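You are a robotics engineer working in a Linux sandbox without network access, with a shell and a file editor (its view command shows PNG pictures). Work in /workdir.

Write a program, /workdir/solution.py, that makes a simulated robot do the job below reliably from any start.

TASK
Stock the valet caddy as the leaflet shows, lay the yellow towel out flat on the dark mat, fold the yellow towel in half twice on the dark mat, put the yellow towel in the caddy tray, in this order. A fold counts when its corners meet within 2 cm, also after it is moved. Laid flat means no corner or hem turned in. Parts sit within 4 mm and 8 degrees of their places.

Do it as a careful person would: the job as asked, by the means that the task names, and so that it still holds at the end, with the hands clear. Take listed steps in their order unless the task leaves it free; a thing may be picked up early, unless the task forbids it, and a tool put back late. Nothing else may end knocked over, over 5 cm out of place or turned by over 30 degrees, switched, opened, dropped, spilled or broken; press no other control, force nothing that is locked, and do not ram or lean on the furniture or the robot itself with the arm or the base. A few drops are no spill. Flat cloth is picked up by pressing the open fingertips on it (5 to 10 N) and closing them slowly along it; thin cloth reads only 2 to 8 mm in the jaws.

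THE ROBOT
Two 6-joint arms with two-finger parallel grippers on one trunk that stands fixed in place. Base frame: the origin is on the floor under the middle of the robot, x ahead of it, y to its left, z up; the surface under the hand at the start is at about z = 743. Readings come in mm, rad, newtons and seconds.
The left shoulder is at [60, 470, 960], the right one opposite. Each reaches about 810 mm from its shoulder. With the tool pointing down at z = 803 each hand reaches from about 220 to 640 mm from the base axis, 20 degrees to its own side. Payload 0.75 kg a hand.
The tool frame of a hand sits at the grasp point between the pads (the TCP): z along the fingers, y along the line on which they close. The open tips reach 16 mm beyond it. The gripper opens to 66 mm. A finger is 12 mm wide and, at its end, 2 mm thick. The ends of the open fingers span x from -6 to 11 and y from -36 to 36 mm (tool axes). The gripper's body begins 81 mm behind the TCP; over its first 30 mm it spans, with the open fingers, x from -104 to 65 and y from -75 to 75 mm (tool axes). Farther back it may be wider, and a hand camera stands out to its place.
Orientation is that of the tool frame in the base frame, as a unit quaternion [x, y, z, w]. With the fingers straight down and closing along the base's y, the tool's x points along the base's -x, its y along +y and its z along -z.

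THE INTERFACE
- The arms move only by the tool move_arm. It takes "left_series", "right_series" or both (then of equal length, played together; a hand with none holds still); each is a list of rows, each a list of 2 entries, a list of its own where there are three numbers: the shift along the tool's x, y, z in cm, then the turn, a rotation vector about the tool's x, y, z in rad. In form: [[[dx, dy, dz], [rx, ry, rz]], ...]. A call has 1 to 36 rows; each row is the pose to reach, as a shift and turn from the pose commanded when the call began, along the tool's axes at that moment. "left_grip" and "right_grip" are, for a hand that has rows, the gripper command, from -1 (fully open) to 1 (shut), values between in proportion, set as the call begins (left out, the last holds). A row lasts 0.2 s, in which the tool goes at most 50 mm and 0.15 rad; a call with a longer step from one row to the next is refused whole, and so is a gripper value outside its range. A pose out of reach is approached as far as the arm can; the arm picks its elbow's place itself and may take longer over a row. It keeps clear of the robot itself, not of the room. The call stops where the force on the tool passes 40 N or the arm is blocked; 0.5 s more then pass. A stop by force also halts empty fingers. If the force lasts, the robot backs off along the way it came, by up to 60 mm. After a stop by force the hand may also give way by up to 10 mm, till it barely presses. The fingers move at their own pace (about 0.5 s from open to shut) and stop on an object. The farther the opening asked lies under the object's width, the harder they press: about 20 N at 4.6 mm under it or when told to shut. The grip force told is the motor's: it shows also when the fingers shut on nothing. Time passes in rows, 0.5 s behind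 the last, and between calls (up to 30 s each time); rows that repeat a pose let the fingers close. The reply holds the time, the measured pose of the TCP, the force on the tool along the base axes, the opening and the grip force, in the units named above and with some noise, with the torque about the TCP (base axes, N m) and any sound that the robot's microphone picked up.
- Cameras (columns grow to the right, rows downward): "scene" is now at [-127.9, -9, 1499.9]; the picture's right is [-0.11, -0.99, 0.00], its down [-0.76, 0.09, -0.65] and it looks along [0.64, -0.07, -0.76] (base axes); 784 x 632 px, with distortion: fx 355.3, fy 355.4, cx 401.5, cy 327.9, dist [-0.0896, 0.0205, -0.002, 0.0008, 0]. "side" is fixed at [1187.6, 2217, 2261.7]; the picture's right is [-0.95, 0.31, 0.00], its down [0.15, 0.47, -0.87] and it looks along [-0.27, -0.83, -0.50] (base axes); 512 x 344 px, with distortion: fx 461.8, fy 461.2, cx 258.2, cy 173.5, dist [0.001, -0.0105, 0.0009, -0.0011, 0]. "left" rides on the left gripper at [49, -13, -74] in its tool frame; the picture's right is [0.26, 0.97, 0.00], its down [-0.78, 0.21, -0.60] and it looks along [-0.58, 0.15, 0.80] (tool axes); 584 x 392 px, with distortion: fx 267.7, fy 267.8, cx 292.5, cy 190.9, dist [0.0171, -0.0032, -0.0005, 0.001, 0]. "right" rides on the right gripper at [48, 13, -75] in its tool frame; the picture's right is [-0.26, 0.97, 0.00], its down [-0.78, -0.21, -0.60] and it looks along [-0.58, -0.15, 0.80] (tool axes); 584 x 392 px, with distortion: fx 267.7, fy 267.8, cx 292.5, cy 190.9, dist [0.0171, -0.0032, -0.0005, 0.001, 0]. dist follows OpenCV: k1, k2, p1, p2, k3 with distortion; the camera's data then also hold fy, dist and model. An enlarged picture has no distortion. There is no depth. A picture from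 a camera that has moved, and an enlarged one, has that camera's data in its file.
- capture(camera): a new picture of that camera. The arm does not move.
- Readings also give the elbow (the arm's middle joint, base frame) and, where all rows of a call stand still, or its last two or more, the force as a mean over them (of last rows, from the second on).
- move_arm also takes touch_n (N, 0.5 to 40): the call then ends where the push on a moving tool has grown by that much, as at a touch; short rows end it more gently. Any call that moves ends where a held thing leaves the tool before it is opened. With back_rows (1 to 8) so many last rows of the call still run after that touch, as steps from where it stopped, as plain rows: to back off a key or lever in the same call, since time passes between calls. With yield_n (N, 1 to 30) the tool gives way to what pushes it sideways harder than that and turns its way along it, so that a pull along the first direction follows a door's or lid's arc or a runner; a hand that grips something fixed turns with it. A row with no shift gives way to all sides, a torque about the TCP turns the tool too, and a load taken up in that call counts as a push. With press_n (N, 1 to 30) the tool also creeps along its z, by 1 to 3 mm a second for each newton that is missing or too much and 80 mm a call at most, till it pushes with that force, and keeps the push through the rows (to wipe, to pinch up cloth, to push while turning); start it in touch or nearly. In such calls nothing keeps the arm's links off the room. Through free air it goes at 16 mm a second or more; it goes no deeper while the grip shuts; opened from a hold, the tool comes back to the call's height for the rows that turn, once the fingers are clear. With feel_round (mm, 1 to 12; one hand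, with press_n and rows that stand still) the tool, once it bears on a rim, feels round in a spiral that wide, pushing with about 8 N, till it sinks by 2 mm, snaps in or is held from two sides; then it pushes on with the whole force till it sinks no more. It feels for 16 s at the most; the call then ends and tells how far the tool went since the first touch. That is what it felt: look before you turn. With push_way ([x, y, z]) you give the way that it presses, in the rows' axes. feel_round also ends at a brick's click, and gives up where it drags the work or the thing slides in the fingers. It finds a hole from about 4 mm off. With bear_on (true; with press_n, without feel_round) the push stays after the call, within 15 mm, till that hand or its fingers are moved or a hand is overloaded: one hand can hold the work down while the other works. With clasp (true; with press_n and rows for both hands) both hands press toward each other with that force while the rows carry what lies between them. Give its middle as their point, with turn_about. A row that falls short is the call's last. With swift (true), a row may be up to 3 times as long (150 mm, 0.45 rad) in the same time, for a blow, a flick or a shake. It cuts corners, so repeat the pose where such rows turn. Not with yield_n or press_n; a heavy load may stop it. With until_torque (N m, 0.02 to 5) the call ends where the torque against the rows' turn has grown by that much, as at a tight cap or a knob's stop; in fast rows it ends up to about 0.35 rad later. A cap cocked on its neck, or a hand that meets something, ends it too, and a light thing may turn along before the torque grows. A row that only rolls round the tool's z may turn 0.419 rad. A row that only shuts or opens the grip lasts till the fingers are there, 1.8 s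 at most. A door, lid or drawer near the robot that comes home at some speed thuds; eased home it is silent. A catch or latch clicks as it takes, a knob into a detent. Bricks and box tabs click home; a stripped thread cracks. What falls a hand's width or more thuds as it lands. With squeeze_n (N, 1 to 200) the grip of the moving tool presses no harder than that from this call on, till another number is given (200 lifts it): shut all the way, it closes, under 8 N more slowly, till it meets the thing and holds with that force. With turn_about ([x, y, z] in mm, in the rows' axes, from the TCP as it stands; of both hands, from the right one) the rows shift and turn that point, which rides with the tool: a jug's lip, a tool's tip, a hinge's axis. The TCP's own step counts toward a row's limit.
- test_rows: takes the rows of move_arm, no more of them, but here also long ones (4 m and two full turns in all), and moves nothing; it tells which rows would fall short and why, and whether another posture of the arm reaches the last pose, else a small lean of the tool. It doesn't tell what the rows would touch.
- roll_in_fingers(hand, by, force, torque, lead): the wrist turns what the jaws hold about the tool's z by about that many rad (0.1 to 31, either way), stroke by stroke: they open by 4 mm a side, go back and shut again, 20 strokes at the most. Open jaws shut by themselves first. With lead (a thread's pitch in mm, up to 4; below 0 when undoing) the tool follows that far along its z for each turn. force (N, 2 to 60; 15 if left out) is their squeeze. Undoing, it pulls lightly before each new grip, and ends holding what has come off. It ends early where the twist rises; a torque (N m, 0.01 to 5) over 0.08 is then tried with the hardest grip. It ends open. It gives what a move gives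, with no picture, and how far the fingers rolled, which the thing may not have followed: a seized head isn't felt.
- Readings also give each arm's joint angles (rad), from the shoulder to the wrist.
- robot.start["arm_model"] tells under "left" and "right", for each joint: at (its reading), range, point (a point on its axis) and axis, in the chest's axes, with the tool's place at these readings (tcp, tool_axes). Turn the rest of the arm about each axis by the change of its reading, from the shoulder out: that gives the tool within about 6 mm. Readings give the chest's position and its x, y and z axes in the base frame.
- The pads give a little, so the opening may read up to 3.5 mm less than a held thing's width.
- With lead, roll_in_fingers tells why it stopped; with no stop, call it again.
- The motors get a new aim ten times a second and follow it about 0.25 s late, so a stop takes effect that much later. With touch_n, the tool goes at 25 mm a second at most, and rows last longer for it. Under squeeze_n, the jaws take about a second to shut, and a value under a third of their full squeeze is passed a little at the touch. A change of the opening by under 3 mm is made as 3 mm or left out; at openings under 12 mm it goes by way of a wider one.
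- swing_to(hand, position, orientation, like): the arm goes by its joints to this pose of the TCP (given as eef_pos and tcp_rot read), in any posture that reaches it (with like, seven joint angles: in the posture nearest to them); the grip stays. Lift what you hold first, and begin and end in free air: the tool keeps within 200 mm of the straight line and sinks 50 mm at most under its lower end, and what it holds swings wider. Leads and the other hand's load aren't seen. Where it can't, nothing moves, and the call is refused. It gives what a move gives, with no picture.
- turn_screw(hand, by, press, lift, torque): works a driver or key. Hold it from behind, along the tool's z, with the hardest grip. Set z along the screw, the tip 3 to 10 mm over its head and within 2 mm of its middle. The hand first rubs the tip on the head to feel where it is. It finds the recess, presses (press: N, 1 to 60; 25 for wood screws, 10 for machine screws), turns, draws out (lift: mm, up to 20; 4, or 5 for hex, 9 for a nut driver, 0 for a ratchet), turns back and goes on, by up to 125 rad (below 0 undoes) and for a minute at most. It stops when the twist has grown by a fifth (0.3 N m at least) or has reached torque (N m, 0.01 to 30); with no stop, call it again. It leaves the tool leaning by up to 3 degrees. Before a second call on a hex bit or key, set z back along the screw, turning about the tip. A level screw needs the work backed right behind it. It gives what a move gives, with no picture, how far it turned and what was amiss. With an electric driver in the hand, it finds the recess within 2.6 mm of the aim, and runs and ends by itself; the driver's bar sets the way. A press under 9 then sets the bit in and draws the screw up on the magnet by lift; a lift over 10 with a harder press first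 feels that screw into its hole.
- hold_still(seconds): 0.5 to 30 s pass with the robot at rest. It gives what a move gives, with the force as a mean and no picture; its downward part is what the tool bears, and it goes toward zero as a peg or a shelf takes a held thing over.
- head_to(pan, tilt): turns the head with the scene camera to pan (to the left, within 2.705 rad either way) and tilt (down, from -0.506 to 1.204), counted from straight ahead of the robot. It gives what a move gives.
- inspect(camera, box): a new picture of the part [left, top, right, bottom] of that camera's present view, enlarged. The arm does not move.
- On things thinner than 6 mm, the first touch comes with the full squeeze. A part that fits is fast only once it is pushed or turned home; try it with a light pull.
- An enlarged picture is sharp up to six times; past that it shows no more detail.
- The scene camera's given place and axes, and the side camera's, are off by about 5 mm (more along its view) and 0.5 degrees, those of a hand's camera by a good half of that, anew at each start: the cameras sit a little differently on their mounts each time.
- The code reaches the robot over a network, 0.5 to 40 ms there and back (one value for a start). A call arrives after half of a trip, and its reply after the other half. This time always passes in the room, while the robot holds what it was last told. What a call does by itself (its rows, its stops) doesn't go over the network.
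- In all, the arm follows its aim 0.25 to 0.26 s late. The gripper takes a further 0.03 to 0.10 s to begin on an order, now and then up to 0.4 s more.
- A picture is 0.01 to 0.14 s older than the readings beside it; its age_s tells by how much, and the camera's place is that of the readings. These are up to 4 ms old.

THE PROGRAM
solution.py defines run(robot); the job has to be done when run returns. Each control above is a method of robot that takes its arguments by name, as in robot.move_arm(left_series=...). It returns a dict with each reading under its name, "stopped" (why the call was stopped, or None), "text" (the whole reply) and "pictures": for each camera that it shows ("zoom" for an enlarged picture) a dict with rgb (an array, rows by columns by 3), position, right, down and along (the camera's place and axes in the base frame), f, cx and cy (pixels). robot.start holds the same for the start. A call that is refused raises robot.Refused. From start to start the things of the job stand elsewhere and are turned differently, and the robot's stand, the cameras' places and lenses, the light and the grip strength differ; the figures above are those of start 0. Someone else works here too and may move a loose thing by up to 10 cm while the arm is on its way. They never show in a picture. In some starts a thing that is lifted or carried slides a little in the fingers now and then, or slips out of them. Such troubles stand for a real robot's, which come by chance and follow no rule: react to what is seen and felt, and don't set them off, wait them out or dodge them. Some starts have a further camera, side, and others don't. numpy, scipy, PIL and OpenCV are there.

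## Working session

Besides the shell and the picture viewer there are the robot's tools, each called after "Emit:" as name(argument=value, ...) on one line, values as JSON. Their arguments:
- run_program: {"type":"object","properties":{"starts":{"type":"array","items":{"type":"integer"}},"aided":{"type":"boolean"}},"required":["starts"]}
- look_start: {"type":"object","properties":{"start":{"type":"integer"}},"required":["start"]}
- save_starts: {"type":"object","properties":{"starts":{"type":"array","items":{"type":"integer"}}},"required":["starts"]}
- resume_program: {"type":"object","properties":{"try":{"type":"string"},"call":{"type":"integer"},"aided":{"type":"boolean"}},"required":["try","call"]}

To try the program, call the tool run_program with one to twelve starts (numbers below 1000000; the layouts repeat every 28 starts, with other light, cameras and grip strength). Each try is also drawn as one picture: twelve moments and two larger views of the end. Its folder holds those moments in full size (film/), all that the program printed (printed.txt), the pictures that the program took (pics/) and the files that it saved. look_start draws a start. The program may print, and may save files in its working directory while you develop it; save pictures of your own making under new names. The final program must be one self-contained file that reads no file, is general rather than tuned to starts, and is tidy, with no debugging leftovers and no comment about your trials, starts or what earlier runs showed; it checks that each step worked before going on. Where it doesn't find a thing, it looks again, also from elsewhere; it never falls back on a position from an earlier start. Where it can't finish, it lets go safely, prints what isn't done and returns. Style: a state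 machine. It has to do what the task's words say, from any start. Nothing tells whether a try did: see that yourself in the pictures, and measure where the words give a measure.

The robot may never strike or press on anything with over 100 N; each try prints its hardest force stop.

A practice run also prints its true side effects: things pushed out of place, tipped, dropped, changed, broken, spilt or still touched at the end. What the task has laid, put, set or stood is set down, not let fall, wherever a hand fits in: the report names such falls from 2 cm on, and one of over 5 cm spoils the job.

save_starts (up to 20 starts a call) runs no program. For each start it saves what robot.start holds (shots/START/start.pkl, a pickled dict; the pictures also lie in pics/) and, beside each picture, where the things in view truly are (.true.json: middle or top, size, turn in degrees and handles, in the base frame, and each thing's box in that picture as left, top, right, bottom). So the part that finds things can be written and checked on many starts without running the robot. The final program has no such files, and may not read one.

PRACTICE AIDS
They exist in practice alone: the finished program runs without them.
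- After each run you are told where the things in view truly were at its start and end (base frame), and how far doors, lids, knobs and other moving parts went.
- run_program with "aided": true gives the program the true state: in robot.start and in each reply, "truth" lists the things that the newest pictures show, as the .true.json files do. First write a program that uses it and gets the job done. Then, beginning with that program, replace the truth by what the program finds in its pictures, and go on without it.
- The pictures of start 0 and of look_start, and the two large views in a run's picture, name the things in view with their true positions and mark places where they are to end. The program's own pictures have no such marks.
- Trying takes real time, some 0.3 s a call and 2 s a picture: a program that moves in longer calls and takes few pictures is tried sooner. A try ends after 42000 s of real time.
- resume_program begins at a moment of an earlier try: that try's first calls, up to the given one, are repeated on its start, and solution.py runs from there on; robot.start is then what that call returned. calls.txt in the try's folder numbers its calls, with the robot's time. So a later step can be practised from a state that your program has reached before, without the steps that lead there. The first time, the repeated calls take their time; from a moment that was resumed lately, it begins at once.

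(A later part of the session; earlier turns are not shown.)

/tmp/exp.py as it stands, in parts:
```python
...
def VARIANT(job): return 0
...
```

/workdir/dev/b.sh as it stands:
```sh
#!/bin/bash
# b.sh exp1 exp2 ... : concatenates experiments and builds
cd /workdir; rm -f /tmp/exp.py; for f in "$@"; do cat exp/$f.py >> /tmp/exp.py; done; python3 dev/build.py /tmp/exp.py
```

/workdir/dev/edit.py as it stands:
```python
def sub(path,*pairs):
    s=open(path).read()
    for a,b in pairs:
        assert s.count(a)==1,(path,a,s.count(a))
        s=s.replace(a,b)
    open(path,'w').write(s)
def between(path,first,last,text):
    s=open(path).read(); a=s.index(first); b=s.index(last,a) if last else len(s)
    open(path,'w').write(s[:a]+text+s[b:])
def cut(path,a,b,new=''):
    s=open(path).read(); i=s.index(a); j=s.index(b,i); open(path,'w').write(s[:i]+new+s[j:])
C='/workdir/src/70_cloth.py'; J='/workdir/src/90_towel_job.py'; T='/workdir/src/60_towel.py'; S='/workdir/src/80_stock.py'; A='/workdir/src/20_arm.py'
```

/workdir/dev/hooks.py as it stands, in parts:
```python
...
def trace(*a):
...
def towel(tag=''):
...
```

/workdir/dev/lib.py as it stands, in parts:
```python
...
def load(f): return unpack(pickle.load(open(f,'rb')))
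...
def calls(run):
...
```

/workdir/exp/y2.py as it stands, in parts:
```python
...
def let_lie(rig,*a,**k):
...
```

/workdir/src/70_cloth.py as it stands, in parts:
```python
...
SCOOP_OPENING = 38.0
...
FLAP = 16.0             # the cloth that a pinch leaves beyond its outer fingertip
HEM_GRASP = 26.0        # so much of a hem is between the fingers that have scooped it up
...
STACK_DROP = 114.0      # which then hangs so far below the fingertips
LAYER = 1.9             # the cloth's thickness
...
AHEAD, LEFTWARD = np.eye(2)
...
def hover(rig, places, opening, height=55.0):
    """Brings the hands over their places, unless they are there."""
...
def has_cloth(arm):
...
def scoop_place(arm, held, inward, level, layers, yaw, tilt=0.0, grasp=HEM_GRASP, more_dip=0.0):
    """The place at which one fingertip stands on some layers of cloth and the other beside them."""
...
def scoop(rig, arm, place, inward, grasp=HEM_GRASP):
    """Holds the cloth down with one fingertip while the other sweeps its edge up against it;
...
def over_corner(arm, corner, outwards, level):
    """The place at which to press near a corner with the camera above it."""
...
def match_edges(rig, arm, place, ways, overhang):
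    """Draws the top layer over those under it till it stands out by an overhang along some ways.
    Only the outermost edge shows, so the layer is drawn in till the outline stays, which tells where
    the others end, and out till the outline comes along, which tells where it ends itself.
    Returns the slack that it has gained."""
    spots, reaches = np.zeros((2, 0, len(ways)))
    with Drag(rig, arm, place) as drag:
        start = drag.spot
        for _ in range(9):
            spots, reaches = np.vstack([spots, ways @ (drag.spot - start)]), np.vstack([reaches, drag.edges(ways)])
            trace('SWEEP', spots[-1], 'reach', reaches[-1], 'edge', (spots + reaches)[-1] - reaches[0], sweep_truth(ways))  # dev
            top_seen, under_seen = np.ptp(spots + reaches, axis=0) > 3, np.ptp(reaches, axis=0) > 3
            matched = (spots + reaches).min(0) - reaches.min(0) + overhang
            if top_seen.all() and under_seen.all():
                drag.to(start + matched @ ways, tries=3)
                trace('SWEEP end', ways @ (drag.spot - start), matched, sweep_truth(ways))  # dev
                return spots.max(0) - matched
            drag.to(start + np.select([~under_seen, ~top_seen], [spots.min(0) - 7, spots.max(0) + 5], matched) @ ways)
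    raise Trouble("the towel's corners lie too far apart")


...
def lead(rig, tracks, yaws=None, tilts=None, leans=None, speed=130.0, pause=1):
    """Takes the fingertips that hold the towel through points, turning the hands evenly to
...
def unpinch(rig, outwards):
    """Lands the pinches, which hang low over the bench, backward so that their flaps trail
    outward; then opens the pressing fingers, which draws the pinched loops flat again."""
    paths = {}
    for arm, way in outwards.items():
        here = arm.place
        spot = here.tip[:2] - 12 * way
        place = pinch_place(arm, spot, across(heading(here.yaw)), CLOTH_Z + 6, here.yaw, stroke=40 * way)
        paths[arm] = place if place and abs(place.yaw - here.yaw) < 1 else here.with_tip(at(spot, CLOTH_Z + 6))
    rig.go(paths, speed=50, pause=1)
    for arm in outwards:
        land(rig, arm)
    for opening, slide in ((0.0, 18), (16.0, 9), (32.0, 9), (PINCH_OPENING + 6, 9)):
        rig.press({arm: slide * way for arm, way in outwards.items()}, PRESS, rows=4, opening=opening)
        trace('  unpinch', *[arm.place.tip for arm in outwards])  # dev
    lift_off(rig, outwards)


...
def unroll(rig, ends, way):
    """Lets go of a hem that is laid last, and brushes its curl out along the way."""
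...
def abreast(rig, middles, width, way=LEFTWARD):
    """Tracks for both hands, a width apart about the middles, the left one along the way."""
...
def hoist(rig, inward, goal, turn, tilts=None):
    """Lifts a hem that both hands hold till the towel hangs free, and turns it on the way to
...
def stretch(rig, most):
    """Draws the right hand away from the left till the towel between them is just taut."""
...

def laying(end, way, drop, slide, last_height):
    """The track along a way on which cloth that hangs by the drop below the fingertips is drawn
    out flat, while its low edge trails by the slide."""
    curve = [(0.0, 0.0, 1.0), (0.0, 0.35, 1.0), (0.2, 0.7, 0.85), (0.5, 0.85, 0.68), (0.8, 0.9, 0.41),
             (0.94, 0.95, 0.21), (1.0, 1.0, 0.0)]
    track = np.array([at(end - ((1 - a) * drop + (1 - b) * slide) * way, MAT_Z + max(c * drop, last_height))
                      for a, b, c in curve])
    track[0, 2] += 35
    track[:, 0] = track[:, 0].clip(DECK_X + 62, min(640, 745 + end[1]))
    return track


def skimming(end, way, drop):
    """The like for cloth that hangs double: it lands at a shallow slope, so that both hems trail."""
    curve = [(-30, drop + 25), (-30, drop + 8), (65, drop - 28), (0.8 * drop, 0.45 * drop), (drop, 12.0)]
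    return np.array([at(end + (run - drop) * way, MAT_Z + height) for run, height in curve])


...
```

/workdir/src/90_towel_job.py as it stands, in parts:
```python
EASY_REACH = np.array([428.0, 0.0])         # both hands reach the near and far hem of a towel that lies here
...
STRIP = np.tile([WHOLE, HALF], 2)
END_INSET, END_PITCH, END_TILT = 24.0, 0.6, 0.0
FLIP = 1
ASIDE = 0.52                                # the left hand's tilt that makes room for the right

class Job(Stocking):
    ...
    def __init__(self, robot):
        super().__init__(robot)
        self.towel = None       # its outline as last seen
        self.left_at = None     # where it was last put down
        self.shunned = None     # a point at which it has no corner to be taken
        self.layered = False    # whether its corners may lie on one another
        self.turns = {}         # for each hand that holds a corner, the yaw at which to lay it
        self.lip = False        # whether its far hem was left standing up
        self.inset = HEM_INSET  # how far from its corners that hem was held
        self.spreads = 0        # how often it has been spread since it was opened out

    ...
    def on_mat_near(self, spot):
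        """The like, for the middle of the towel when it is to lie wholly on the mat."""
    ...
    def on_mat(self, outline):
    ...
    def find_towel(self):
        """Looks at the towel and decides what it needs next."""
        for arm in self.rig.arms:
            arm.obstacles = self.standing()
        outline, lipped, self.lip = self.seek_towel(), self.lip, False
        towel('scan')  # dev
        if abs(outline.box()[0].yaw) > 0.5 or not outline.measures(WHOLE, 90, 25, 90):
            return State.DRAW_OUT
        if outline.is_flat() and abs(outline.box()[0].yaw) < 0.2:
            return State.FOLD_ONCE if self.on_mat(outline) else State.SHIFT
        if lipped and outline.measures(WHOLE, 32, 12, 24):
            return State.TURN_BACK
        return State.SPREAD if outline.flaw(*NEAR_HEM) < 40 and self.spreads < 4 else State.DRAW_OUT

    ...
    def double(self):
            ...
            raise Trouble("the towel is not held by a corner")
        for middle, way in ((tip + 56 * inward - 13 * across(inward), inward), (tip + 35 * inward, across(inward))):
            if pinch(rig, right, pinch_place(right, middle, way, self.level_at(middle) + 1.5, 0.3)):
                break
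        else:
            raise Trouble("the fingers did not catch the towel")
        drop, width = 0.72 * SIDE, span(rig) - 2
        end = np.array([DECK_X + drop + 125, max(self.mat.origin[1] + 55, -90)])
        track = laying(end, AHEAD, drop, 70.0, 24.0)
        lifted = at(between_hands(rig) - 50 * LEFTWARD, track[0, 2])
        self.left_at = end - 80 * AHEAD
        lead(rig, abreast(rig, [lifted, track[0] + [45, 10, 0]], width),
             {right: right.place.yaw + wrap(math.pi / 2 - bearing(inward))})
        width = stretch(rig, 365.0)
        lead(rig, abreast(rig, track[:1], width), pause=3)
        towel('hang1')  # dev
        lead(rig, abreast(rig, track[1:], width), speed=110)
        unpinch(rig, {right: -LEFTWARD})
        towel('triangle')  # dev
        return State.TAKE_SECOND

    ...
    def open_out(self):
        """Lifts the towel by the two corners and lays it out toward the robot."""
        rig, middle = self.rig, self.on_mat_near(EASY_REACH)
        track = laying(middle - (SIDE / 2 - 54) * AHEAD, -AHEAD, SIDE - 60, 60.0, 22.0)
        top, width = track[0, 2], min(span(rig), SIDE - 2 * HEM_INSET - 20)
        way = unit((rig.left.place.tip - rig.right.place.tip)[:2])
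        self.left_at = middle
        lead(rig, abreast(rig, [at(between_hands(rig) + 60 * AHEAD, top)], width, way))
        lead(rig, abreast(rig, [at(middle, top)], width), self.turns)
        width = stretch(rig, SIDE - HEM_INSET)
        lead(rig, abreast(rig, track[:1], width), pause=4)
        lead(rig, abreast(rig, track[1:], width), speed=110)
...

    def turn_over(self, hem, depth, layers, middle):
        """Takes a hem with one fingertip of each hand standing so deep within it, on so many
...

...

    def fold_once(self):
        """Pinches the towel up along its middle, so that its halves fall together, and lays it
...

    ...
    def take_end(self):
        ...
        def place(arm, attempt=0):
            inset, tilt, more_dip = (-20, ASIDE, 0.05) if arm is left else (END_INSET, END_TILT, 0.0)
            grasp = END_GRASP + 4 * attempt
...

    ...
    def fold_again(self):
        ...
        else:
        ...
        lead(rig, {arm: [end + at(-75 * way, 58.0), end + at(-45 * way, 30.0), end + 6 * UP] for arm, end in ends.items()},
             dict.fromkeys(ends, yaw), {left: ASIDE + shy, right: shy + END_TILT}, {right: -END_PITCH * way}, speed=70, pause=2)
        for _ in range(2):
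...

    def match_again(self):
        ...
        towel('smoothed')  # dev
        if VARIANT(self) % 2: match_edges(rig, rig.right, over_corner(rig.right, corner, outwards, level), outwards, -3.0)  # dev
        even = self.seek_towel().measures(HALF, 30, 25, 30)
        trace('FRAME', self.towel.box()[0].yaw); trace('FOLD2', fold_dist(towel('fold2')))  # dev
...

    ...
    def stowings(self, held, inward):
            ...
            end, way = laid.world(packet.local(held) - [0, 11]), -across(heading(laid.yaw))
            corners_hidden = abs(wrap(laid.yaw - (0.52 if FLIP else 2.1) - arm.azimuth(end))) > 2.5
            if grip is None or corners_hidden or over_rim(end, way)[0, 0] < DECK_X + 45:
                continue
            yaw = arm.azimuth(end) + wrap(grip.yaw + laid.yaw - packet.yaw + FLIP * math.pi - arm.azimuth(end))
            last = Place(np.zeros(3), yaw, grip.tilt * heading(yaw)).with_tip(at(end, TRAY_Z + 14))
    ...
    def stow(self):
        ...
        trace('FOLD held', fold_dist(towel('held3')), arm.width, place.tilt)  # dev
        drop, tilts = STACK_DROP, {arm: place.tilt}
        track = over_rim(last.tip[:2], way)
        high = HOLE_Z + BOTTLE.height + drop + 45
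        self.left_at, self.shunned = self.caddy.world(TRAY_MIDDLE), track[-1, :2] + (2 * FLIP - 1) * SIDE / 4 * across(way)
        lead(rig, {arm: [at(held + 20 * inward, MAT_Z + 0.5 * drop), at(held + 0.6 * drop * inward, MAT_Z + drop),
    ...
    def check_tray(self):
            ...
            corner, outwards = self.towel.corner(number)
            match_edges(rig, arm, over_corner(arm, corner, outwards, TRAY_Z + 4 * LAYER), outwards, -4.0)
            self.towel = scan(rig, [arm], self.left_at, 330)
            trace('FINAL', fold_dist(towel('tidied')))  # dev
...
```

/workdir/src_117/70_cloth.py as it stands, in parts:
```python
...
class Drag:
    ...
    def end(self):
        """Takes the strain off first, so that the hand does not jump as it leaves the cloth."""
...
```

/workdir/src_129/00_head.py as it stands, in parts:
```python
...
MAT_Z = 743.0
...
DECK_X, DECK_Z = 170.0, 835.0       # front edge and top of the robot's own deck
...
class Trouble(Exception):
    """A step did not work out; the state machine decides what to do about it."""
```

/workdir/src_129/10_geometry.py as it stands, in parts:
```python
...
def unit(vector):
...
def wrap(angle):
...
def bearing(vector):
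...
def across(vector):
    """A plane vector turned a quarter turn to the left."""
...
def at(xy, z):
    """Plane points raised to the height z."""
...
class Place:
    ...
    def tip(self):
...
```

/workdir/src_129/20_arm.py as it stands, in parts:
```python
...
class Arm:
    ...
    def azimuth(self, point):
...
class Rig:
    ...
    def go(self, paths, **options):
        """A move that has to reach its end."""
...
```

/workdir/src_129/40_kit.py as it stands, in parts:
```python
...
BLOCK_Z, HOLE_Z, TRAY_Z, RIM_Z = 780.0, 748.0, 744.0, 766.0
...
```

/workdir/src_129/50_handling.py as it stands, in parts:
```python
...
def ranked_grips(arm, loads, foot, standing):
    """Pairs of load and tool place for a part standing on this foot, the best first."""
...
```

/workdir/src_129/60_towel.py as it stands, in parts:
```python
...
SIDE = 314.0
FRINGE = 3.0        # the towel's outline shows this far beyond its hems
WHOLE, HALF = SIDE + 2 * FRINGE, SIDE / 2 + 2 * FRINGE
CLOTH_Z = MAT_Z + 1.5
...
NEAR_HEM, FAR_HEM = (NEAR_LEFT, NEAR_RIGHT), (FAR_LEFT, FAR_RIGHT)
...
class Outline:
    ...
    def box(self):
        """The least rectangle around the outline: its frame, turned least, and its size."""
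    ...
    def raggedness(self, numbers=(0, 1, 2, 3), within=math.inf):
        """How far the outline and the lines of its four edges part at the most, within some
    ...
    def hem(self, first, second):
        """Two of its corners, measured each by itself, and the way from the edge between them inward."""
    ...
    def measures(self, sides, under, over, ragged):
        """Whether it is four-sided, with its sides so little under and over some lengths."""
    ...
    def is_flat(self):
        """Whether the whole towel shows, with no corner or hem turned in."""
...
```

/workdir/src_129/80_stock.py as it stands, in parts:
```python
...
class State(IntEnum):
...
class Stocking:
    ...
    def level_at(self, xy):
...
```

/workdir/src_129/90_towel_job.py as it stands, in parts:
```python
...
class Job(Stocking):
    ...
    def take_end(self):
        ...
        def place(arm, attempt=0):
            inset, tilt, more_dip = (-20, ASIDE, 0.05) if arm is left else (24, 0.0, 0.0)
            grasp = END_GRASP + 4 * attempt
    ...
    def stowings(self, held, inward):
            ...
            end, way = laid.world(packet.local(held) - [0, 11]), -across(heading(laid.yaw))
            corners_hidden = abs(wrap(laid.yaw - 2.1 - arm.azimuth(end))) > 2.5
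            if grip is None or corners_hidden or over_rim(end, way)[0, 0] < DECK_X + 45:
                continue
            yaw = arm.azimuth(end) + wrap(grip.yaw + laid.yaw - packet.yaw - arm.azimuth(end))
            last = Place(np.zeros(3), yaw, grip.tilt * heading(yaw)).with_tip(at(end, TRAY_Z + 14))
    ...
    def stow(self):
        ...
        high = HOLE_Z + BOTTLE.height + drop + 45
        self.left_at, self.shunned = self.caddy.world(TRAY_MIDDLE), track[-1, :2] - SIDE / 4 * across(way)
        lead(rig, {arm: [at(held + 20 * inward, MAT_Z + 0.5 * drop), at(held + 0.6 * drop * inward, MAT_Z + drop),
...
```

```bash
cd /workdir; cat src/80_stock.py; grep -n "==\|TROUBLE" runs/129_start339/log.txt | head -60 | cut -c1-110 | tr '\n' ';'
```

```text
# ---------------------------------------------------------------- the job

class State(IntEnum):
    CALIBRATE = auto()
    READ_LEAFLET = auto()
    FIND_CADDY = auto()
    FIND_PARTS = auto()
    NEXT_PART = auto()
    HAND_OVER = auto()
    SEAT_PART = auto()
    CHECK_STOCK = auto()
    FIND_TOWEL = auto()
    DRAW_OUT = auto()
    DOUBLE = auto()
    TAKE_SECOND = auto()
    OPEN_OUT = auto()
    SPREAD = auto()
    TURN_BACK = auto()
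    SHIFT = auto()
    FOLD_ONCE = auto()
    MATCH_ONCE = auto()
    FOLD_AGAIN = auto()
    MATCH_AGAIN = auto()
    STOW = auto()
    CHECK_TRAY = auto()
    DONE = auto()


class Stocking:
    """The states that find the bench's things and stock the caddy."""

    def __init__(self, robot):
        self.rig = Rig(robot)
        self.first_views = [View(picture) for name, picture in robot.start["pictures"].items() if name != "side"]
        self.failures = Counter()
        self.mat = self.caddy = self.layout = self.part = None
        self.feet = {}          # where the parts stand that are not yet in the caddy
        self.seated = []

    def standing(self, but=None):
        loose = [(part.shape, foot) for part, foot in self.feet.items() if part is not but]
        return loose + [(part.shape, self.seat_of(part)) for part in self.seated]

    def seat_of(self, part):
        return at(self.caddy.world(self.layout[part]), HOLE_Z)

    def level_at(self, xy):
        return MAT_Z if np.all(np.abs(self.mat.local(xy)) < MAT_HALF) else BENCH_Z

    def looks(self, arm, targets, distance, turn=0):
        """Views down on some points; each further turn takes them from another side."""
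        views = []
        for target in targets:
            places = arm.viewpoints(target, distance, HOVER_Z + 40)
            if places:
                self.rig.travel(arm, places[turn % len(places)], height=HOVER_Z + 40,
                                opening=FULL_OPENING, pause=2)
                views.append(self.rig.look(arm))
        return views

    def calibrate(self):
        rig, turn = self.rig, self.failures[State.CALIBRATE]
        mat = self.mat or rough_mat(self.first_views)
        middle = mat.origin if mat else rig.left.shoulder[:2] * [1, 0] + [400.0, 0.0]
        for arm in rig.arms:
            rig.rest(arm)
        shots = [shot for arm in rig.arms for shot in survey(rig, arm, middle, 1 - 0.06 * turn)]
        self.mat = rough_mat([view for _, view in shots])
        if self.mat is None:
            raise Trouble("the mat is not to be seen")
        self.mat, misfit = calibrate(rig, self.mat, shots)
        trace('cal', self.mat.origin, self.mat.yaw * 1000, misfit)  # dev
        keep('cal', dict(mat=self.mat, L=(rig.left.offsets, rig.left.mount), R=(rig.right.offsets, rig.right.mount)))  # dev
        if misfit > 0.6:
            raise Trouble("the pictures of the mat do not agree")
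        for arm in rig.arms:
            balance_white(arm, self.mat, [view for own, view in shots if own is arm])
        return State.READ_LEAFLET

    def read_leaflet(self):
        rig, arm, turn = self.rig, self.rig.right, self.failures[State.READ_LEAFLET]
        for sideways in (-200, -80, -320, 40, 160):
            target = at(self.mat.world([MAT_HALF[0] + 90, sideways - 30 * turn]), 850.0 - 20 * turn)
            place = arm.aimed(target, 400, 0.0, np.array([0.7 - 0.1 * turn, 0.0]))
            if not arm.reaches(place):
                continue
            rig.go({arm: place}, opening=FULL_OPENING, pause=2)
            view = rig.look(arm)
            keep('leaf', view)  # dev
            for corners in caddy_drawings(view)[:3]:
                close = rig.enlarge(arm, view, view.origin + 400 * view.sight(corners) @ view.axes.T, 8)
                keep('leafz', close)  # dev
                for outline in caddy_drawings(close)[:2]:
                    self.layout = read_drawing(close, outline)
                    if self.layout:
                        trace('leaflet', sideways, [self.layout[part][0] for part in PARTS])  # dev
                        return State.FIND_CADDY
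        raise Trouble("the leaflet could not be read")

    def refined_caddy(self, view, caddy):
        for part in self.seated:
            view = without(view, part.shape, at(caddy.world(self.layout[part]), HOLE_Z))
        return measure_caddy(view, caddy, [self.layout[part] for part in self.seated])

    def locate_caddy(self, turn=0):
        arm, views = self.rig.right, []
        around = self.caddy.origin if self.caddy else self.mat.world([0.0, -2 * MAT_HALF[1]])
        for shift in ([0, 0], [0, -150], [120, 0], [-100, 0], [0, 150]):
            views += self.looks(arm, [at(around + shift, BLOCK_Z)], 420, turn)
            caddy, sure = find_caddy(views, around - 250, around + 250)
            trace('caddy', sure, caddy and caddy.origin)  # dev
            if sure > 0.45:
                for view in self.looks(arm, [at(caddy.world(BLOCK.mean(0)), BLOCK_Z)], 330, turn):
                    views.append(view)
                    caddy = find_caddy([view], caddy.origin - 30, caddy.origin + 30)[0] or caddy
                    caddy = self.refined_caddy(view, caddy)
                    if caddy:
                        self.caddy = caddy
                        return view
        raise Trouble("the caddy is not to be seen")

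    def find_caddy(self):
        self.locate_caddy(self.failures[State.FIND_CADDY])
        self.rig.rest(self.rig.right)
        return State.FIND_PARTS

    def find_parts(self):
        rig, turn = self.rig, sum(self.failures.values())
        wanted = [part for part in PARTS if part not in self.seated]
        low, high = self.mat.origin + WORK_AREA
        holes = [at(self.seat_of(part)[:2] + part.shape.radius * heading(np.arange(7)), BLOCK_Z) for part in wanted]
        views = []
        for arm, rows, least in ((rig.left, (480, 330), 0.45), (rig.left, (180, 40), 0.4),
                                 (rig.right, (-100, -350), 0.3)):
            rig.rest(rig.other(arm))
            spots = [[-130, rows[1]], [-130, rows[0]], [20, rows[0]], [20, rows[1]]]
            views += [view.behind(holes) for view in self.looks(arm, at(self.mat.world(spots), 800.0), 360, turn)]
            found = find_parts(views, wanted, low, high)
            keep('items', views)  # dev
            trace('parts', *[(part.colour, xy, sure) for part, (xy, sure) in found.items()])  # dev
            self.feet = {part: at(xy, self.level_at(xy)) for part, (xy, sure) in found.items() if sure > least}
            if len(self.feet) == len(wanted) and (turn == 0 or arm is rig.right):
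                return State.NEXT_PART
        raise Trouble("not all parts are to be seen")

    def next_part(self):
        if not self.feet:
            return State.CHECK_STOCK
        middle = self.handover_spot()
        self.part = min(self.feet, key=lambda part: (part.shape is STICK, self.layout[part][0] != 0,
                                                     length(self.feet[part] - middle)))
        near = length(self.feet[self.part][:2] - self.rig.right.shoulder[:2]) < 570
        return State.SEAT_PART if near else State.HAND_OVER

    def handover_spot(self, part=None):
        """A free spot on the mat, as near to both shoulders as may be."""
        spots = self.mat.world(plan_grid(30 - MAT_HALF, MAT_HALF - 29, 10.0).reshape(-1, 2))
        cost = np.max([length(spots - arm.shoulder[:2]) for arm in self.rig.arms], 0)
        cost += 2 * np.maximum(DECK_X + 125 - spots[:, 0], 0)
        for _, foot in self.standing(but=part) if part else []:
            cost += 3 * np.maximum(90 - length(spots - foot[:2]), 0)
        return at(spots[cost.argmin()], MAT_Z)

    def hand_over(self):
        rig, part = self.rig, self.part
        standing = self.standing(but=part)
        rig.rest(rig.right)
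        pick_up(rig, rig.left, part, self.feet[part], grips(part), standing)
        self.feet[part] = set_down(rig, rig.left, self.handover_spot(part), standing)
        return State.SEAT_PART

    def seat_part(self):
        rig, arm, part = self.rig, self.rig.right, self.part
        rig.rest(rig.left)
        standing = self.standing(but=part)
        load = best_grip(rig, arm, grips(part), self.seat_of(part), standing)[0]
        pick_up(rig, arm, part, self.feet[part], [load], standing)
        yaw = best_grip(rig, arm, [arm.load], self.seat_of(part), standing)[1].yaw
        peek = 7 * heading(yaw)     # so that the hole shows beside the held part
        carry(rig, arm, at(self.seat_of(part)[:2] + peek, BLOCK_Z + 30), yaw, standing)
        for attempt in range(3):
            view = check_load(rig, arm, play=3.0 if attempt else 1.2)
            view = without(view, part.shape, arm.place.world(arm.load.foot))
            caddy = self.refined_caddy(view, self.caddy)
            if caddy is None:
                raise Trouble("the caddy is not where it was")
            trace('  caddy moved', caddy.origin - self.caddy.origin, (caddy.yaw - self.caddy.yaw) * 1000)  # dev
            self.caddy = caddy
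            nudge = 1.5 * (attempt > 0) * heading(2.4 * (attempt + 2 * self.failures[State.SEAT_PART]))
            if sink_into(rig, arm, self.seat_of(part)[:2] + nudge, yaw):
                release(rig, arm)
                report(part)  # dev
                del self.feet[part]
                self.seated.append(part)
                return State.NEXT_PART if self.in_its_hole(rig.look(arm), part) else State.CHECK_STOCK
            rig.go({arm: [arm.load.place(at(self.seat_of(part)[:2] + shift, BLOCK_Z + 25), yaw)
                          for shift in (0.0, peek)]}, speed=50, pause=2)
        raise Trouble(f"the {part.name} does not go into its hole")

    def in_its_hole(self, view, part):
        seat = self.seat_of(part)
        sure = find_parts([view], [part], seat[:2] - 6, seat[:2] + 6, HOLE_Z)[part][1]
        trace('  seated', part.colour, sure)  # dev
        return sure > 0.35

    def check_stock(self):
        """Looks at the caddy, and again from other sides at each part that does not show in its hole."""
        arm = self.rig.right
        view = self.locate_caddy(self.failures[State.CHECK_STOCK])
        keep('stock', view, caddy=self.caddy)  # dev
        missing = []
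        for part in self.seated:
            top = self.seat_of(part) + part.shape.height * UP
            closer = (other for turn in range(4) for other in self.looks(arm, [top], 240, turn))
            if not any(self.in_its_hole(seen, part) for seen in itertools.chain([view], closer)):
                missing.append(part)
        self.rig.rest(arm)
        self.seated = [part for part in self.seated if part not in missing]
        if missing:
            raise Trouble(f"the {missing[0].name} does not stand in its hole")
        return State.FIND_TOWEL if len(self.seated) == len(PARTS) else State.FIND_PARTS

    def let_go(self):
        """Stands a held part on the mat and raises both hands."""
        for arm in self.rig.arms:
            arm.load = arm.load and felt_load(arm)
            if arm.load:
                self.feet[self.part] = set_down(self.rig, arm, self.handover_spot(self.part),
                                                self.standing(but=self.part))


1:[0 0s 0r] == CALIBRATE;5:[36 62s 71r] == READ_LEAFLET;9:[39 67s 77r] == FIND_CADDY;12:[44 74s 86r] == FIND_PARTS;15:[52 82s 100r] == NEXT_PART;17:[52 82s 100r] == HAND_OVER;29:[69 109s 133r] == SEAT_PART;50:[93 147s 173r] == NEXT_PART;52:[93 147s 173r] == HAND_OVER;65:[117 172s 200r] == SEAT_PART;85:[140 212s 245r] == NEXT_PART;87:[140 212s 245r] == HAND_OVER;99:[159 242s 279r] == SEAT_PART;118:[181 280s 324r] == NEXT_PART;120:[181 280s 324r] == HAND_OVER;132:[199 306s 352r] == SEAT_PART;153:[223 343s 399r] == NEXT_PART;155:[223 343s 399r] == HAND_OVER;157:[284 345s 408r] TROUBLE the left hand does not reach [198. 346. 740.];158:[284 345s 408r] == FIND_CADDY;162:[289 353s 416r] == FIND_PARTS;167:[314 386s 451r] == NEXT_PART;169:[314 386s 451r] == HAND_OVER;171:[375 391s 463r] TROUBLE the left hand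 does not reach [198. 346. 740.];172:[375 391s 463r] == FIND_CADDY;176:[380 400s 470r] == FIND_PARTS;181:[405 434s 508r] == NEXT_PART;183:[405 434s 508r] == HAND_OVER;185:[466 437s 518r] TROUBLE the left hand does not reach [198. 346. 740.];186:[466 437s 518r] == FIND_CADDY;190:[471 445s 525r] == FIND_PARTS;195:[496 497s 576r] == NEXT_PART;197:[496 497s 576r] == HAND_OVER;199:[557 500s 586r] TROUBLE the left hand does not reach [198. 346. 740.];200:[557 500s 586r] == FIND_CADDY;204:[562 508s 593r] == FIND_PARTS;209:[588 567s 649r] == NEXT_PART;211:[588 567s 649r] == HAND_OVER;224:[621 597s 680r] == SEAT_PART;243:[643 630s 719r] == NEXT_PART;245:[643 630s 719r] == HAND_OVER;258:[662 656s 748r] == SEAT_PART;278:[685 692s 791r] == NEXT_PART;280:[685 692s 791r] == HAND_OVER;292:[703 718s 818r] == SEAT_PART;311:[725 752s 858r] == NEXT_PART;313:[725 752s 858r] == CHECK_STOCK;325:[732 761s 868r] == FIND_TOWEL;328:[737 765s 874r] == DRAW_OUT;337:[749 795s 977r] == DOUBLE;360:[781 846s 1147r] == TAKE_SECOND;368:[793 869s 1215r] == OPEN_OUT;383:[811 901s 1324r] == FIND_TOWEL;388:[825 931s 1355r] == SPREAD;404:[854 987s 1536r] == FIND_TOWEL;409:[864 1001s 1553r] == SHIFT;417:[875 1023s 1597r] == FIND_TOWEL;422:[891 1052s 1628r] == SPREAD;437:[919 1114s 1817r] == FIND_TOWEL;442:[929 1127s 1835r] == FOLD_ONCE;
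```

```bash
cd /workdir; sed -n 1,140p src/50_handling.py; cat dev/dry2.py
```

```text
# ---------------------------------------------------------------- handling the parts

HOVER_Z = 905.0     # the open fingers clear the bottles


def hand_points(opening):
    """Points on the fingers, the camera and the gripper's body, in the tool's axes."""
    points = []
    for (z0, xs0, ys0), (z1, xs1, ys1) in zip(FINGER_SECTIONS, FINGER_SECTIONS[1:]):
        for share in np.linspace(0, 1, 5):
            xs, ys = (np.add(a, share * np.subtract(b, a)) for a, b in ((xs0, xs1), (ys0, ys1)))
            points += [[x, side * (opening / 2 + y), z0 + share * (z1 - z0)] for side in (1, -1)
                       for x in np.linspace(*xs, 3) for y in np.linspace(*ys, 3)]
    points += [[x, y, -62] for x in (35, 55, 75) for y in (-35, 0, 35)]
    points += [[x, y, -90 if x < -45 else -81] for x in np.linspace(-104, 65, 9) for y in np.linspace(-75, 75, 7)]
    return np.array(points + [[-104, y, z] for y in (-25, 0, 25) for z in (-105, -130, -150)])


def clearance(place, opening, standing):
    """How far the hand at a place stays from the robot's deck and the standing parts."""
    points, body = place.world(hand_points(opening)), place.world(BODY_POINTS)
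    gaps = [np.maximum(body[:, 0] - DECK_X, body[:, 2] - DECK_Z) - 10]
    for shape, foot in standing:
        apart, above = length(points[:, :2] - foot[:2]), points[:, 2] - foot[2]
        gaps += [np.maximum(apart - shape.radius, above - shape.height + shape.cap),
                 np.maximum(apart - shape.top_radius, above - shape.height)]
    return np.concatenate(gaps).min()


@dataclass
class Load:
    """How an upright part sits in the fingers: its foot in the tool's axes, and how far the
    tool leans along its heading."""
    part: Part
    foot: np.ndarray
    pitch: float

    @classmethod
    def planned(cls, part, pitch):
        return cls(part, part.shape.grip * np.array([math.sin(pitch), 0.0, math.cos(pitch)]), pitch)

    @property
    def shape(self):
        return self.part.shape

    @property
    def axis(self):
        return -np.array([math.sin(self.pitch), 0.0, math.cos(self.pitch)])

    @property
    def opening(self):
        return 2 * self.shape.radius + 11

    def place(self, foot, yaw):
        """The tool's place with the part upright on this foot."""
        place = Place(np.zeros(3), yaw, self.pitch * heading(yaw))
        return place.shifted(foot - place.world(self.foot))


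def ranked_grips(arm, loads, foot, standing):
    """Pairs of load and tool place for a part standing on this foot, the best first."""
    found = []
    for load, roll in itertools.product(loads, np.arange(-2.6, 2.61, 0.13)):
        place = load.place(foot, arm.azimuth(foot) + roll)
        gap = clearance(place, load.opening, standing)
        found.append((min(gap, 8) + 0.3 * min(gap, 25) - 20 * abs(load.pitch) - 0.7 * abs(roll), load, place))
    spare = at(10 * heading(arm.azimuth(foot)), 50.0)
    for _, load, place in sorted(found, key=lambda entry: -entry[0]):
        if arm.reaches(place, place.shifted(spare)):
            yield load, place


def best_grip(rig, arm, loads, foot, standing):
    for load, place in itertools.islice(ranked_grips(arm, loads, foot, standing), 60):
        if foot[0] > DECK_X + 90 or rig.allows(arm, place.shifted([-4.0, 0.0, 0.0])):
            trace('  grip gap', clearance(place, load.opening, standing), 'pitch', load.pitch, 'roll', place.yaw - arm.azimuth(foot))  # dev
            return load, place
    raise Trouble(f"the {arm.name} hand does not reach {np.round(foot)}")


def grips(part):
    return [Load.planned(part, pitch) for pitch in (0.0, 0.12, -0.12, 0.25, -0.25, 0.4, -0.4)]


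def measure_held(view, tool, load, play):
    """The load as the hand's picture shows it, however far it has slid along its axis and
    within some play across it; None if the part's edges do not show."""
    def changed(values, slide):
        foot = load.foot - (slide + values[3]) * load.axis + [values[0], values[2], 0.0]
        return replace(load, foot=foot, pitch=load.pitch + (values[0] - values[1]) / load.shape.height)

    def edges(moved):
        return part_edges(load.shape, tool.world(moved.foot), tool.axes @ moved.axis, view.origin)

    spans = [play, 2.5, play / 3, 3.5]
    fits = [(*fit_edges(view, lambda values: edges(changed(values, slide)), spans, load.part.colour), slide)
            for slide in (0, 6, -6, 12, 18, 24, 30, 36)]
    values, contrast, slide = max(fits, key=lambda fit: fit[1] * (1 - 0.005 * abs(fit[2])))
    trace('  held', values, slide, contrast)  # dev
    return replace(changed(values, slide), pitch=load.pitch) if contrast > 0.2 else None


def felt_load(arm):
    """The load as the fingers' opening tells it: as it was, slid down to its cap, or gone."""
    load, shape = arm.load, arm.load.shape
    if abs(arm.width - 2 * shape.radius) < 7:
        return load
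    if abs(arm.width - 2 * shape.top_radius) < 6:
        slide = max(shape.height - shape.cap + load.foot @ load.axis, 0.0)
        return replace(load, foot=load.foot - slide * load.axis)
    return None


def feel_load(arm):
    arm.load = felt_load(arm)
    if arm.load is None:
        raise Trouble("a part is not in the fingers")


def check_load(rig, arm, play=1.2):
    """Makes sure that the part is still in the fingers, and takes in how it sits there."""
    feel_load(arm)
    view = rig.look(arm)
    keep('held', view, tool=arm.place, load=(arm.load.foot, arm.load.pitch, arm.load.shape.height), part=arm.load.part.name)  # dev
    arm.load = measure_held(view, arm.place, arm.load, play) or arm.load
    return view


def pick_up(rig, arm, part, foot, loads, standing):
    """Takes an upright part, after a close look for it, and lifts it a little."""
    for _ in range(3):
        load, place = best_grip(rig, arm, loads, foot, standing)
        hover = arm.within_reach(place.at_height(HOVER_Z))
        rig.travel(arm, hover, height=HOVER_Z + 30, opening=load.opening, pause=2)
        view = rig.look(arm)
        xy, sure = find_parts([view], [part], foot[:2] - 110, foot[:2] + 110)[part]
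        keep('hover', view, part=part.name, foot=foot)  # dev
        least = 0.18 if length(xy - foot[:2]) < 10 else 0.35
        seen = measure_standing(view, part, at(xy, foot[2])) if sure > least else None
        trace(part.colour, 'seen', sure, xy - foot[:2], None if seen is None else seen - foot)  # dev
"""dry2.py [-v] [-f] layouts.. : kinematic dry run of the towel states (-f: from the flat towel on)"""
from mock import *
import lib,traceback
g=vars(lib); nop=lambda *a,**k:None
class Dev: pass
g.update(Dev=Dev,sweep_truth=nop,towel=lambda *a:np.zeros((4,3)),scene=nop,jaws=nop,snap=nop,closeup=nop,fold_dist=lambda *a:np.zeros(6),refresh_truth=nop,trace=lambda *a:print(*a) if '-v' in sys.argv else print('q',a[1],round(a[2]),end=' ') if a[0]=='LAID' else print('B',end=' ') if a[0]=='VARIANT slack' else None,has_cloth=lambda *a:True)
def rect(c,w,h,a=0.): return Frame(np.array(c,float),a).world(np.array([[1,1],[-1,1],[-1,-1],[1,-1]])*[w/2,h/2])
_mc=lib.match_edges
def mc(rig,arm,place,ways,*a,**k):
    base=rig.polys[0]; look=rig.look; first=[]
    def lk(arm):
        first.append(arm.place.tip[:2]); rig.polys=[base,base+first[-1]-first[0]+np.array([11,-7])[:len(ways)]@ways]; return look(arm)
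    rig.look=lk
    try: return _mc(rig,arm,place,ways,*a,**k)
    finally: rig.look=look; rig.polys=[base]
g['match_edges']=mc; g['VARIANT']=lambda j:1
def dry(n):
    off=np.array(eval(os.environ.get('OFF','0,0')),float)
    job=make(n); rig=job.rig; L,R=rig.arms; job.locate_caddy=lambda *a:rig.rest(R)
    te=job.take_end
    def take():
        o=te(); q=job.towel.quad(); rig.polys=[rect([max(428,job.mat.origin[0]-42)+25-80,q[:,1].mean()],160,163)]
        return o
    job.take_end=take
    st=State.FIND_TOWEL; c=job.mat.world([110,370]); rig.polys=[c+np.array([[-160,0],[-60,-100],[80,-70],[80,70],[-60,100]])]; seq=[]; leans={}
    spot=job.on_mat_near(EASY_REACH); spot2=spot.clip([0,-25],[413,25])
    if '-f' in sys.argv: rig.polys=[rect(spot2+off,320,320)]; job.left_at=spot2; job.towel=1; job.spreads=2
    try:
        while st is not State.DONE and len(seq)<34:
            rig.state=st.name; rig.taut=314-2*26+4; rig.maxlean=0
            if st is State.DOUBLE: h=L.place.tip[:2]; rig.polys=[h+np.array([[0,0],[-90,-290],[0,-390],[90,-290]])]; rig.taut=330
            if st is State.TAKE_SECOND: h=L.place.tip[:2]; rig.polys=[h+np.array([[0,0],[-195,-195],[0,-390]])]
            if st is State.OPEN_OUT: rig.polys=[rect(spot+off,300,320)]
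            if st is State.SPREAD: rig.polys=[rect(spot2+off-[5,0],297,320)]
            if st is State.TURN_BACK: rig.polys=[rect(spot+off,320,320)]
            if st is State.MATCH_ONCE: rig.polys=[rect(job.left_at+[5,-11]+off/2,320,163)]
            if st is State.CHECK_TRAY: rig.polys=[rect(job.caddy.world(TRAY_MIDDLE),160,160,job.caddy.yaw)]
            seq.append(st.name); was=st; st=getattr(job,st.name.lower())()
            if was is State.SHIFT: rig.polys=[rect(job.left_at,320,320)]
            if was.name in('FOLD_ONCE','FOLD_AGAIN'): leans[was.name[5]]=round(float(rig.maxlean),2)
        print(n,LAYOUTS[n][0],'ok',len(seq),spot,leans)
    except Exception as e:
        tb=traceback.extract_tb(sys.exc_info()[2]); print(n,LAYOUTS[n][0],seq[-1],repr(e)[:150],[(f.name,f.lineno) for f in tb[1:5]])
    for k,v in rig.worst.items():
        if v[0]<{'floor':10,'hands':5,'deck':5,'parts':12}[k[0]]: print('    ',k,v)
    sys.stdout.flush(); return job
if __name__=='__main__':
    for n in [int(a) for a in sys.argv[1:] if a.isdigit()]: dry(n)
```

```bash
cd /workdir; sed -n 211,224p runs/129_start339/log.txt | cut -c1-150; grep -l "does not reach \[19" runs/*/log.txt; python3 - <<'E'
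import sys; sys.path.insert(0,'dev')
from edit import *
sub(J,("laid.yaw - (0.52 if FLIP else 2.1) - arm.azimuth(end)","laid.yaw - 2.1 - arm.azimuth(end)"),
("wrap(grip.yaw + laid.yaw - packet.yaw + FLIP * math.pi - arm.azimuth(end))","wrap(grip.yaw + laid.yaw - packet.yaw - arm.azimuth(end))"),
("track[-1, :2] + (2 * FLIP - 1) * SIDE / 4 * across(way)","track[-1, :2] - SIDE / 4 * across(way)"),
("FLIP = 1\n",""))
E
python3 - <<'E'
import pickle
f=open('/workdir/runs/129_start339/calls.pkl','rb')
while True:
    try: n,name,kw,r=pickle.load(f)
    except EOFError: break
    if name=='test_rows' and n in(226,230,260,590,592): print(n,r['text'][:400])
E
```

```text
[588 567s 649r] == HAND_OVER
[588 567s 649r] SAVED job
[604 572s 654r]   grip gap 22.00 pitch 0.00 roll 0.78
[606 575s 657r] white seen 0.77 [-3.0,0.0] [-2.92,-1.34,0.0]
[607 577s 658r]   settle [1.42,-0.07] -0.14 5.76
[608 579s 660r]    ! move_arm left hand out of reach, approached as far as the arm can: row 2 (row 2: the arm would meet the robot's body; short by 16
[608 579s 660r]   settle [-0.43,-0.11] 16.38 3.23
[609 580s 661r]   shut 23.80 [0.3,0.2,81.3] [2.2,-6.7,-1000.0]
[611 581s 663r]   held [0.28,0.72,-0.11,-0.99] 0 0.11
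[611 581s 663r]   grip gap 60.27 pitch -0.00 roll -0.00
[611 581s 664r]   carry at 893.00
[615 590s 674r]   held [1.28,1.42,-0.33,-0.95] 0 0.64
[617 593s 677r]   set [0.56,0.87,2.72] [-1.2,0.7,3.4]
[621 597s 680r] == SEAT_PART
runs/046_start3/log.txt
runs/048_start115/log.txt
runs/094_start227/log.txt
runs/129_start339/log.txt
226 left hand would fall short: row 1 (row 1: the arm would meet the robot's body; short by 32.0 mm and 0.07 rad; no clear posture reaches the last pose from here)
230 left hand would fall short: row 1 (row 1: the arm would meet the robot's body; short by 26.0 mm and 0.035 rad; no clear posture reaches the last pose from here)
260 left hand would fall short: row 1 (row 1: the arm would meet the robot's body; short by 35.0 mm and 0.14 rad; no clear posture reaches the last pose from here)
590 left hand would fall short: row 1 (row 1: the arm would meet the robot's body; short by 42.0 mm and 0.105 rad; no clear posture reaches the last pose from here)
592 left hand would fall short: row 1 (row 1: the arm would meet the robot's body; short by 45.0 mm and 0.14 rad; no clear posture reaches the last pose from here)
```

```bash
cd /workdir; python3 - <<'E'
import sys; sys.path.insert(0,'dev')
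from edit import *
H='/workdir/src/50_handling.py'; R='/workdir/src/95_run.py'
sub(H,("ranked_grips(arm, loads, foot, standing), 60)","ranked_grips(arm, loads, foot, standing), 0, 200, 2)"))
sub(S,("    SHIFT = auto()\n",""))
sub(R,("State.SHIFT:","State.TURN_BACK:"))
cut(C,"def laying(","def skimming(",'''def laying(end, way, drop, last_height):
    """The track along a way on which cloth that hangs by the drop below the fingertips is drawn
    out flat. It lands at a shallow slope and never gets slack, lest its low hem should curl."""
    curve = [(drop + 55, drop + 15), (0.79 * drop + 12, 0.91 * drop), (0.46 * drop + 10, 0.68 * drop),
             (0.19 * drop + 8, 0.4 * drop), (0.06 * drop + 6, 0.21 * drop), (0.0, last_height)]
    track = np.array([at(end - back * way, MAT_Z + height) for back, height in curve])
    track[:, 0] = track[:, 0].clip(DECK_X + 52, min(640, 745 + end[1]))
    return track


''')
sub(C,("""    the others end, and out till the outline comes along, which tells where it ends itself.
    Returns the slack that it has gained.\"\"\"""","""    the others end, and out till the outline comes along, which tells where it ends itself. Where
    it is to stand out, it is never drawn in. Returns the slack that it has gained.\"\"\""""),
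("np.ptp(spots + reaches, axis=0) > 3, np.ptp(reaches, axis=0) > 3","np.ptp(spots + reaches, axis=0) > 3, (np.ptp(reaches, axis=0) > 3) | (overhang > 0)"))
sub(J,("END_INSET, END_PITCH, END_TILT = 24.0, 0.6, 0.0\n",""),
("(END_INSET, END_TILT, 0.0)","(24, 0.0, 0.0)"),
("right: shy + END_TILT}, {right: -END_PITCH * way}","right: shy}, {right: -0.6 * way}"),
("""        if outline.is_flat() and abs(outline.box()[0].yaw) < 0.2:
            return State.FOLD_ONCE if self.on_mat(outline) else State.SHIFT
        if lipped and outline.measures(WHOLE, 32, 12, 24):
            return State.TURN_BACK
""","""        ready = outline.is_flat() and abs(outline.box()[0].yaw) < 0.2 and self.on_mat(outline)
        if ready and (self.spreads > 1 or not lipped):
            return State.FOLD_ONCE
        if lipped and outline.measures(WHOLE, 32, 12, 24):
            return State.TURN_BACK
"""),
("laying(end, AHEAD, drop, 70.0, 24.0)","laying(end, AHEAD, drop + 10, 24.0)"),
("laying(middle - (SIDE / 2 - 54) * AHEAD, -AHEAD, SIDE - 60, 60.0, 22.0)","laying(middle - (SIDE / 2 - 52) * AHEAD, -AHEAD, SIDE - 44, 28.0)"),
("""        lead(rig, abreast(rig, track[1:], width), speed=110)
        towel('laid2')""","""        lead(rig, abreast(rig, track[1:], width + 4), leans=dict.fromkeys(rig.arms, -0.45 * AHEAD), speed=110)
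        towel('laid2')"""),
("        if VARIANT(self) % 2: match_edges(rig, rig.right, over_corner(rig.right, corner, outwards, level), outwards, -3.0)  # dev\n",""),
("            match_edges(rig, arm, over_corner(arm, corner, outwards, TRAY_Z + 4 * LAYER), outwards, -4.0)\n",
 "            overhang = np.where(outwards @ self.drawn < -0.5, 5.0, -3.0)\n            match_edges(rig, arm, over_corner(arm, corner, outwards, TRAY_Z + 4 * LAYER), outwards, overhang)\n"),
("        drop, tilts = STACK_DROP, {arm: place.tilt}\n","        drop, tilts, self.drawn = STACK_DROP, {arm: place.tilt}, way\n"),
("        self.spreads = 0        # how","        self.drawn = None       # the way along which it was drawn into the tray\n        self.spreads = 0        # how"),
)
cut(J,"    def turn_over(","    def fold_once(",'''    def turn_over(self, hem, depths, middle, last_height, pitch):
        """Takes a hem with one fingertip of each hand standing so deep within it, the first depth
        that catches it, and lays the towel out around a middle with that hem on the other side.
        Returns where the fingertips are to let go."""
        rig, way, grasps = self.rig, AHEAD if hem == NEAR_HEM else -AHEAD, []
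        corners, inward = self.towel.hem(*hem)
        spots = {arm: corner + FRINGE * inward + self.inset * unit(other - corner)
                 for arm, corner, other in zip(rig.arms, corners, corners[::-1])}

        def place(arm, depth):
            held = spots[arm] + depth * inward
            return scoop_place(arm, held, np.sign(depth) * inward, self.level_at(held), int(depth > 0), -arm.side * math.pi / 2)

        hover(rig, {arm: place(arm, depths[0]) for arm in rig.arms}, SCOOP_OPENING)
        for arm in rig.arms:
            for depth in depths:
                scoop(rig, arm, place(arm, depth), np.sign(depth) * inward)
                trace('ERR hem', arm.name, depth, arm.width)  # dev
                if has_cloth(arm):
                    grasps.append(max(depth, FLAP))
                    break
            else:
                raise Trouble("the fingers did not catch the towel's hem")
        self.left_at = middle
        track = laying(middle + (SIDE / 2 - min(grasps)) * way, way, SIDE - min(grasps), last_height)
        width = hoist(rig, inward, at([EASY_REACH[0], middle[1]], track[0, 2] + 15), wrap(bearing(way) - bearing(inward)))
        if hem == FAR_HEM:
            width = stretch(rig, SIDE - self.inset) + 3
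        lead(rig, abreast(rig, track[:1], width), pause=4)
        towel('hang'); trace('ERR tips', rig.left.place.tip, rig.right.place.tip)  # dev
        lead(rig, abreast(rig, track[1:], width), leans=dict.fromkeys(rig.arms, -pitch * way), speed=110)
        towel('laid')  # dev
        return abreast(rig, at(track[-1], CLOTH_Z + 5), width)

    def spread(self):
        """Turns the towel over by its near hem, so that what was tucked under comes to lie on top.
        The scooped hem keeps a crease and is left standing up as a lip."""
        self.spreads += 1
        self.inset = 22.0 + min(self.towel.raggedness(NEAR_HEM, 60) / 2, 18)
        middle = self.on_mat_near(EASY_REACH).clip([0, -25], [413, 25])
        unroll(self.rig, self.turn_over(NEAR_HEM, [HEM_GRASP], middle, 10.0, 0.0), AHEAD)
        self.lip = True
        return State.FIND_TOWEL

    def turn_back(self):
        """Turns the towel over onto the mat by the lip, which bends the crease out of it."""
        self.turn_over(FAR_HEM, [-8.0, HEM_GRASP], self.on_mat_near(EASY_REACH + [10, 0]), 22.0, 0.3)
        let_lie(self.rig, dict.fromkeys(self.rig.arms, -AHEAD), 20.0)
        return State.FIND_TOWEL

''')
sub(C,("spot = here.tip[:2] - 12 * way","spot = here.tip[:2] - 10 * way"))
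E
sed -i 's/            if was is State.SHIFT.*//' dev/dry2.py; sed -i 's/job.spreads=2/job.spreads=2/' dev/dry2.py
dev/b.sh full; cd dev; (python3 dry2.py 0 3 5 > /tmp/a.txt &) ; python3 dry2.py 6 22 12; sleep 3; cat /tmp/a.txt
```

```text
B B q 2 -2 6 [435.0, 40.0] ok 16 [428.   0.] {'O': 0.73, 'A': 0.55}
22 [385.0, 40.0] TURN_BACK Trouble('the left hand has no room') [('turn_back', 225), ('turn_over', 209), ('lead', 259)]
B B q 2 2 12 [435.0, -60.0] ok 16 [428. -19.] {'O': 0.92, 'A': 0.55}
B B q 2 2 0 [485.0, -110.0] ok 16 [451. -69.] {'O': 1.02, 'A': 0.55}
3 [385.0, -10.0] TURN_BACK Trouble('the left hand has no room') [('turn_back', 225), ('turn_over', 209), ('lead', 259)]
B B q 2 2 5 [485.0, -160.0] ok 16 [ 451. -119.] {'O': 1.02, 'A': 0.55}
```

```bash
cd /workdir; python3 - <<'E'
import sys; sys.path.insert(0,'dev')
from edit import *
sub(J,("""        self.turn_over(FAR_HEM, [-8.0, HEM_GRASP], self.on_mat_near(EASY_REACH + [10, 0]), 22.0, 0.3)
""","""        middle = self.on_mat_near(EASY_REACH + [12, 0])
        room = middle[0] - SIDE / 2 - DECK_X
        self.turn_over(FAR_HEM, [-8.0, HEM_GRASP], middle, 25.0, 0.3 if room > 110 else 0.05)
"""))
E
dev/b.sh full; cd dev; (python3 dry2.py 3 > /tmp/a.txt &) ; python3 dry2.py 22; sleep 2; cat /tmp/a.txt; cp -r /workdir/src /workdir/src_135
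```

```text
B B q 2 -2 22 [385.0, 40.0] ok 16 [419.   0.] {'O': 0.73, 'A': 0.55}
B B q 3 2 3 [385.0, -10.0] ok 16 [419.   0.] {'O': 0.92, 'A': 0.55}
```

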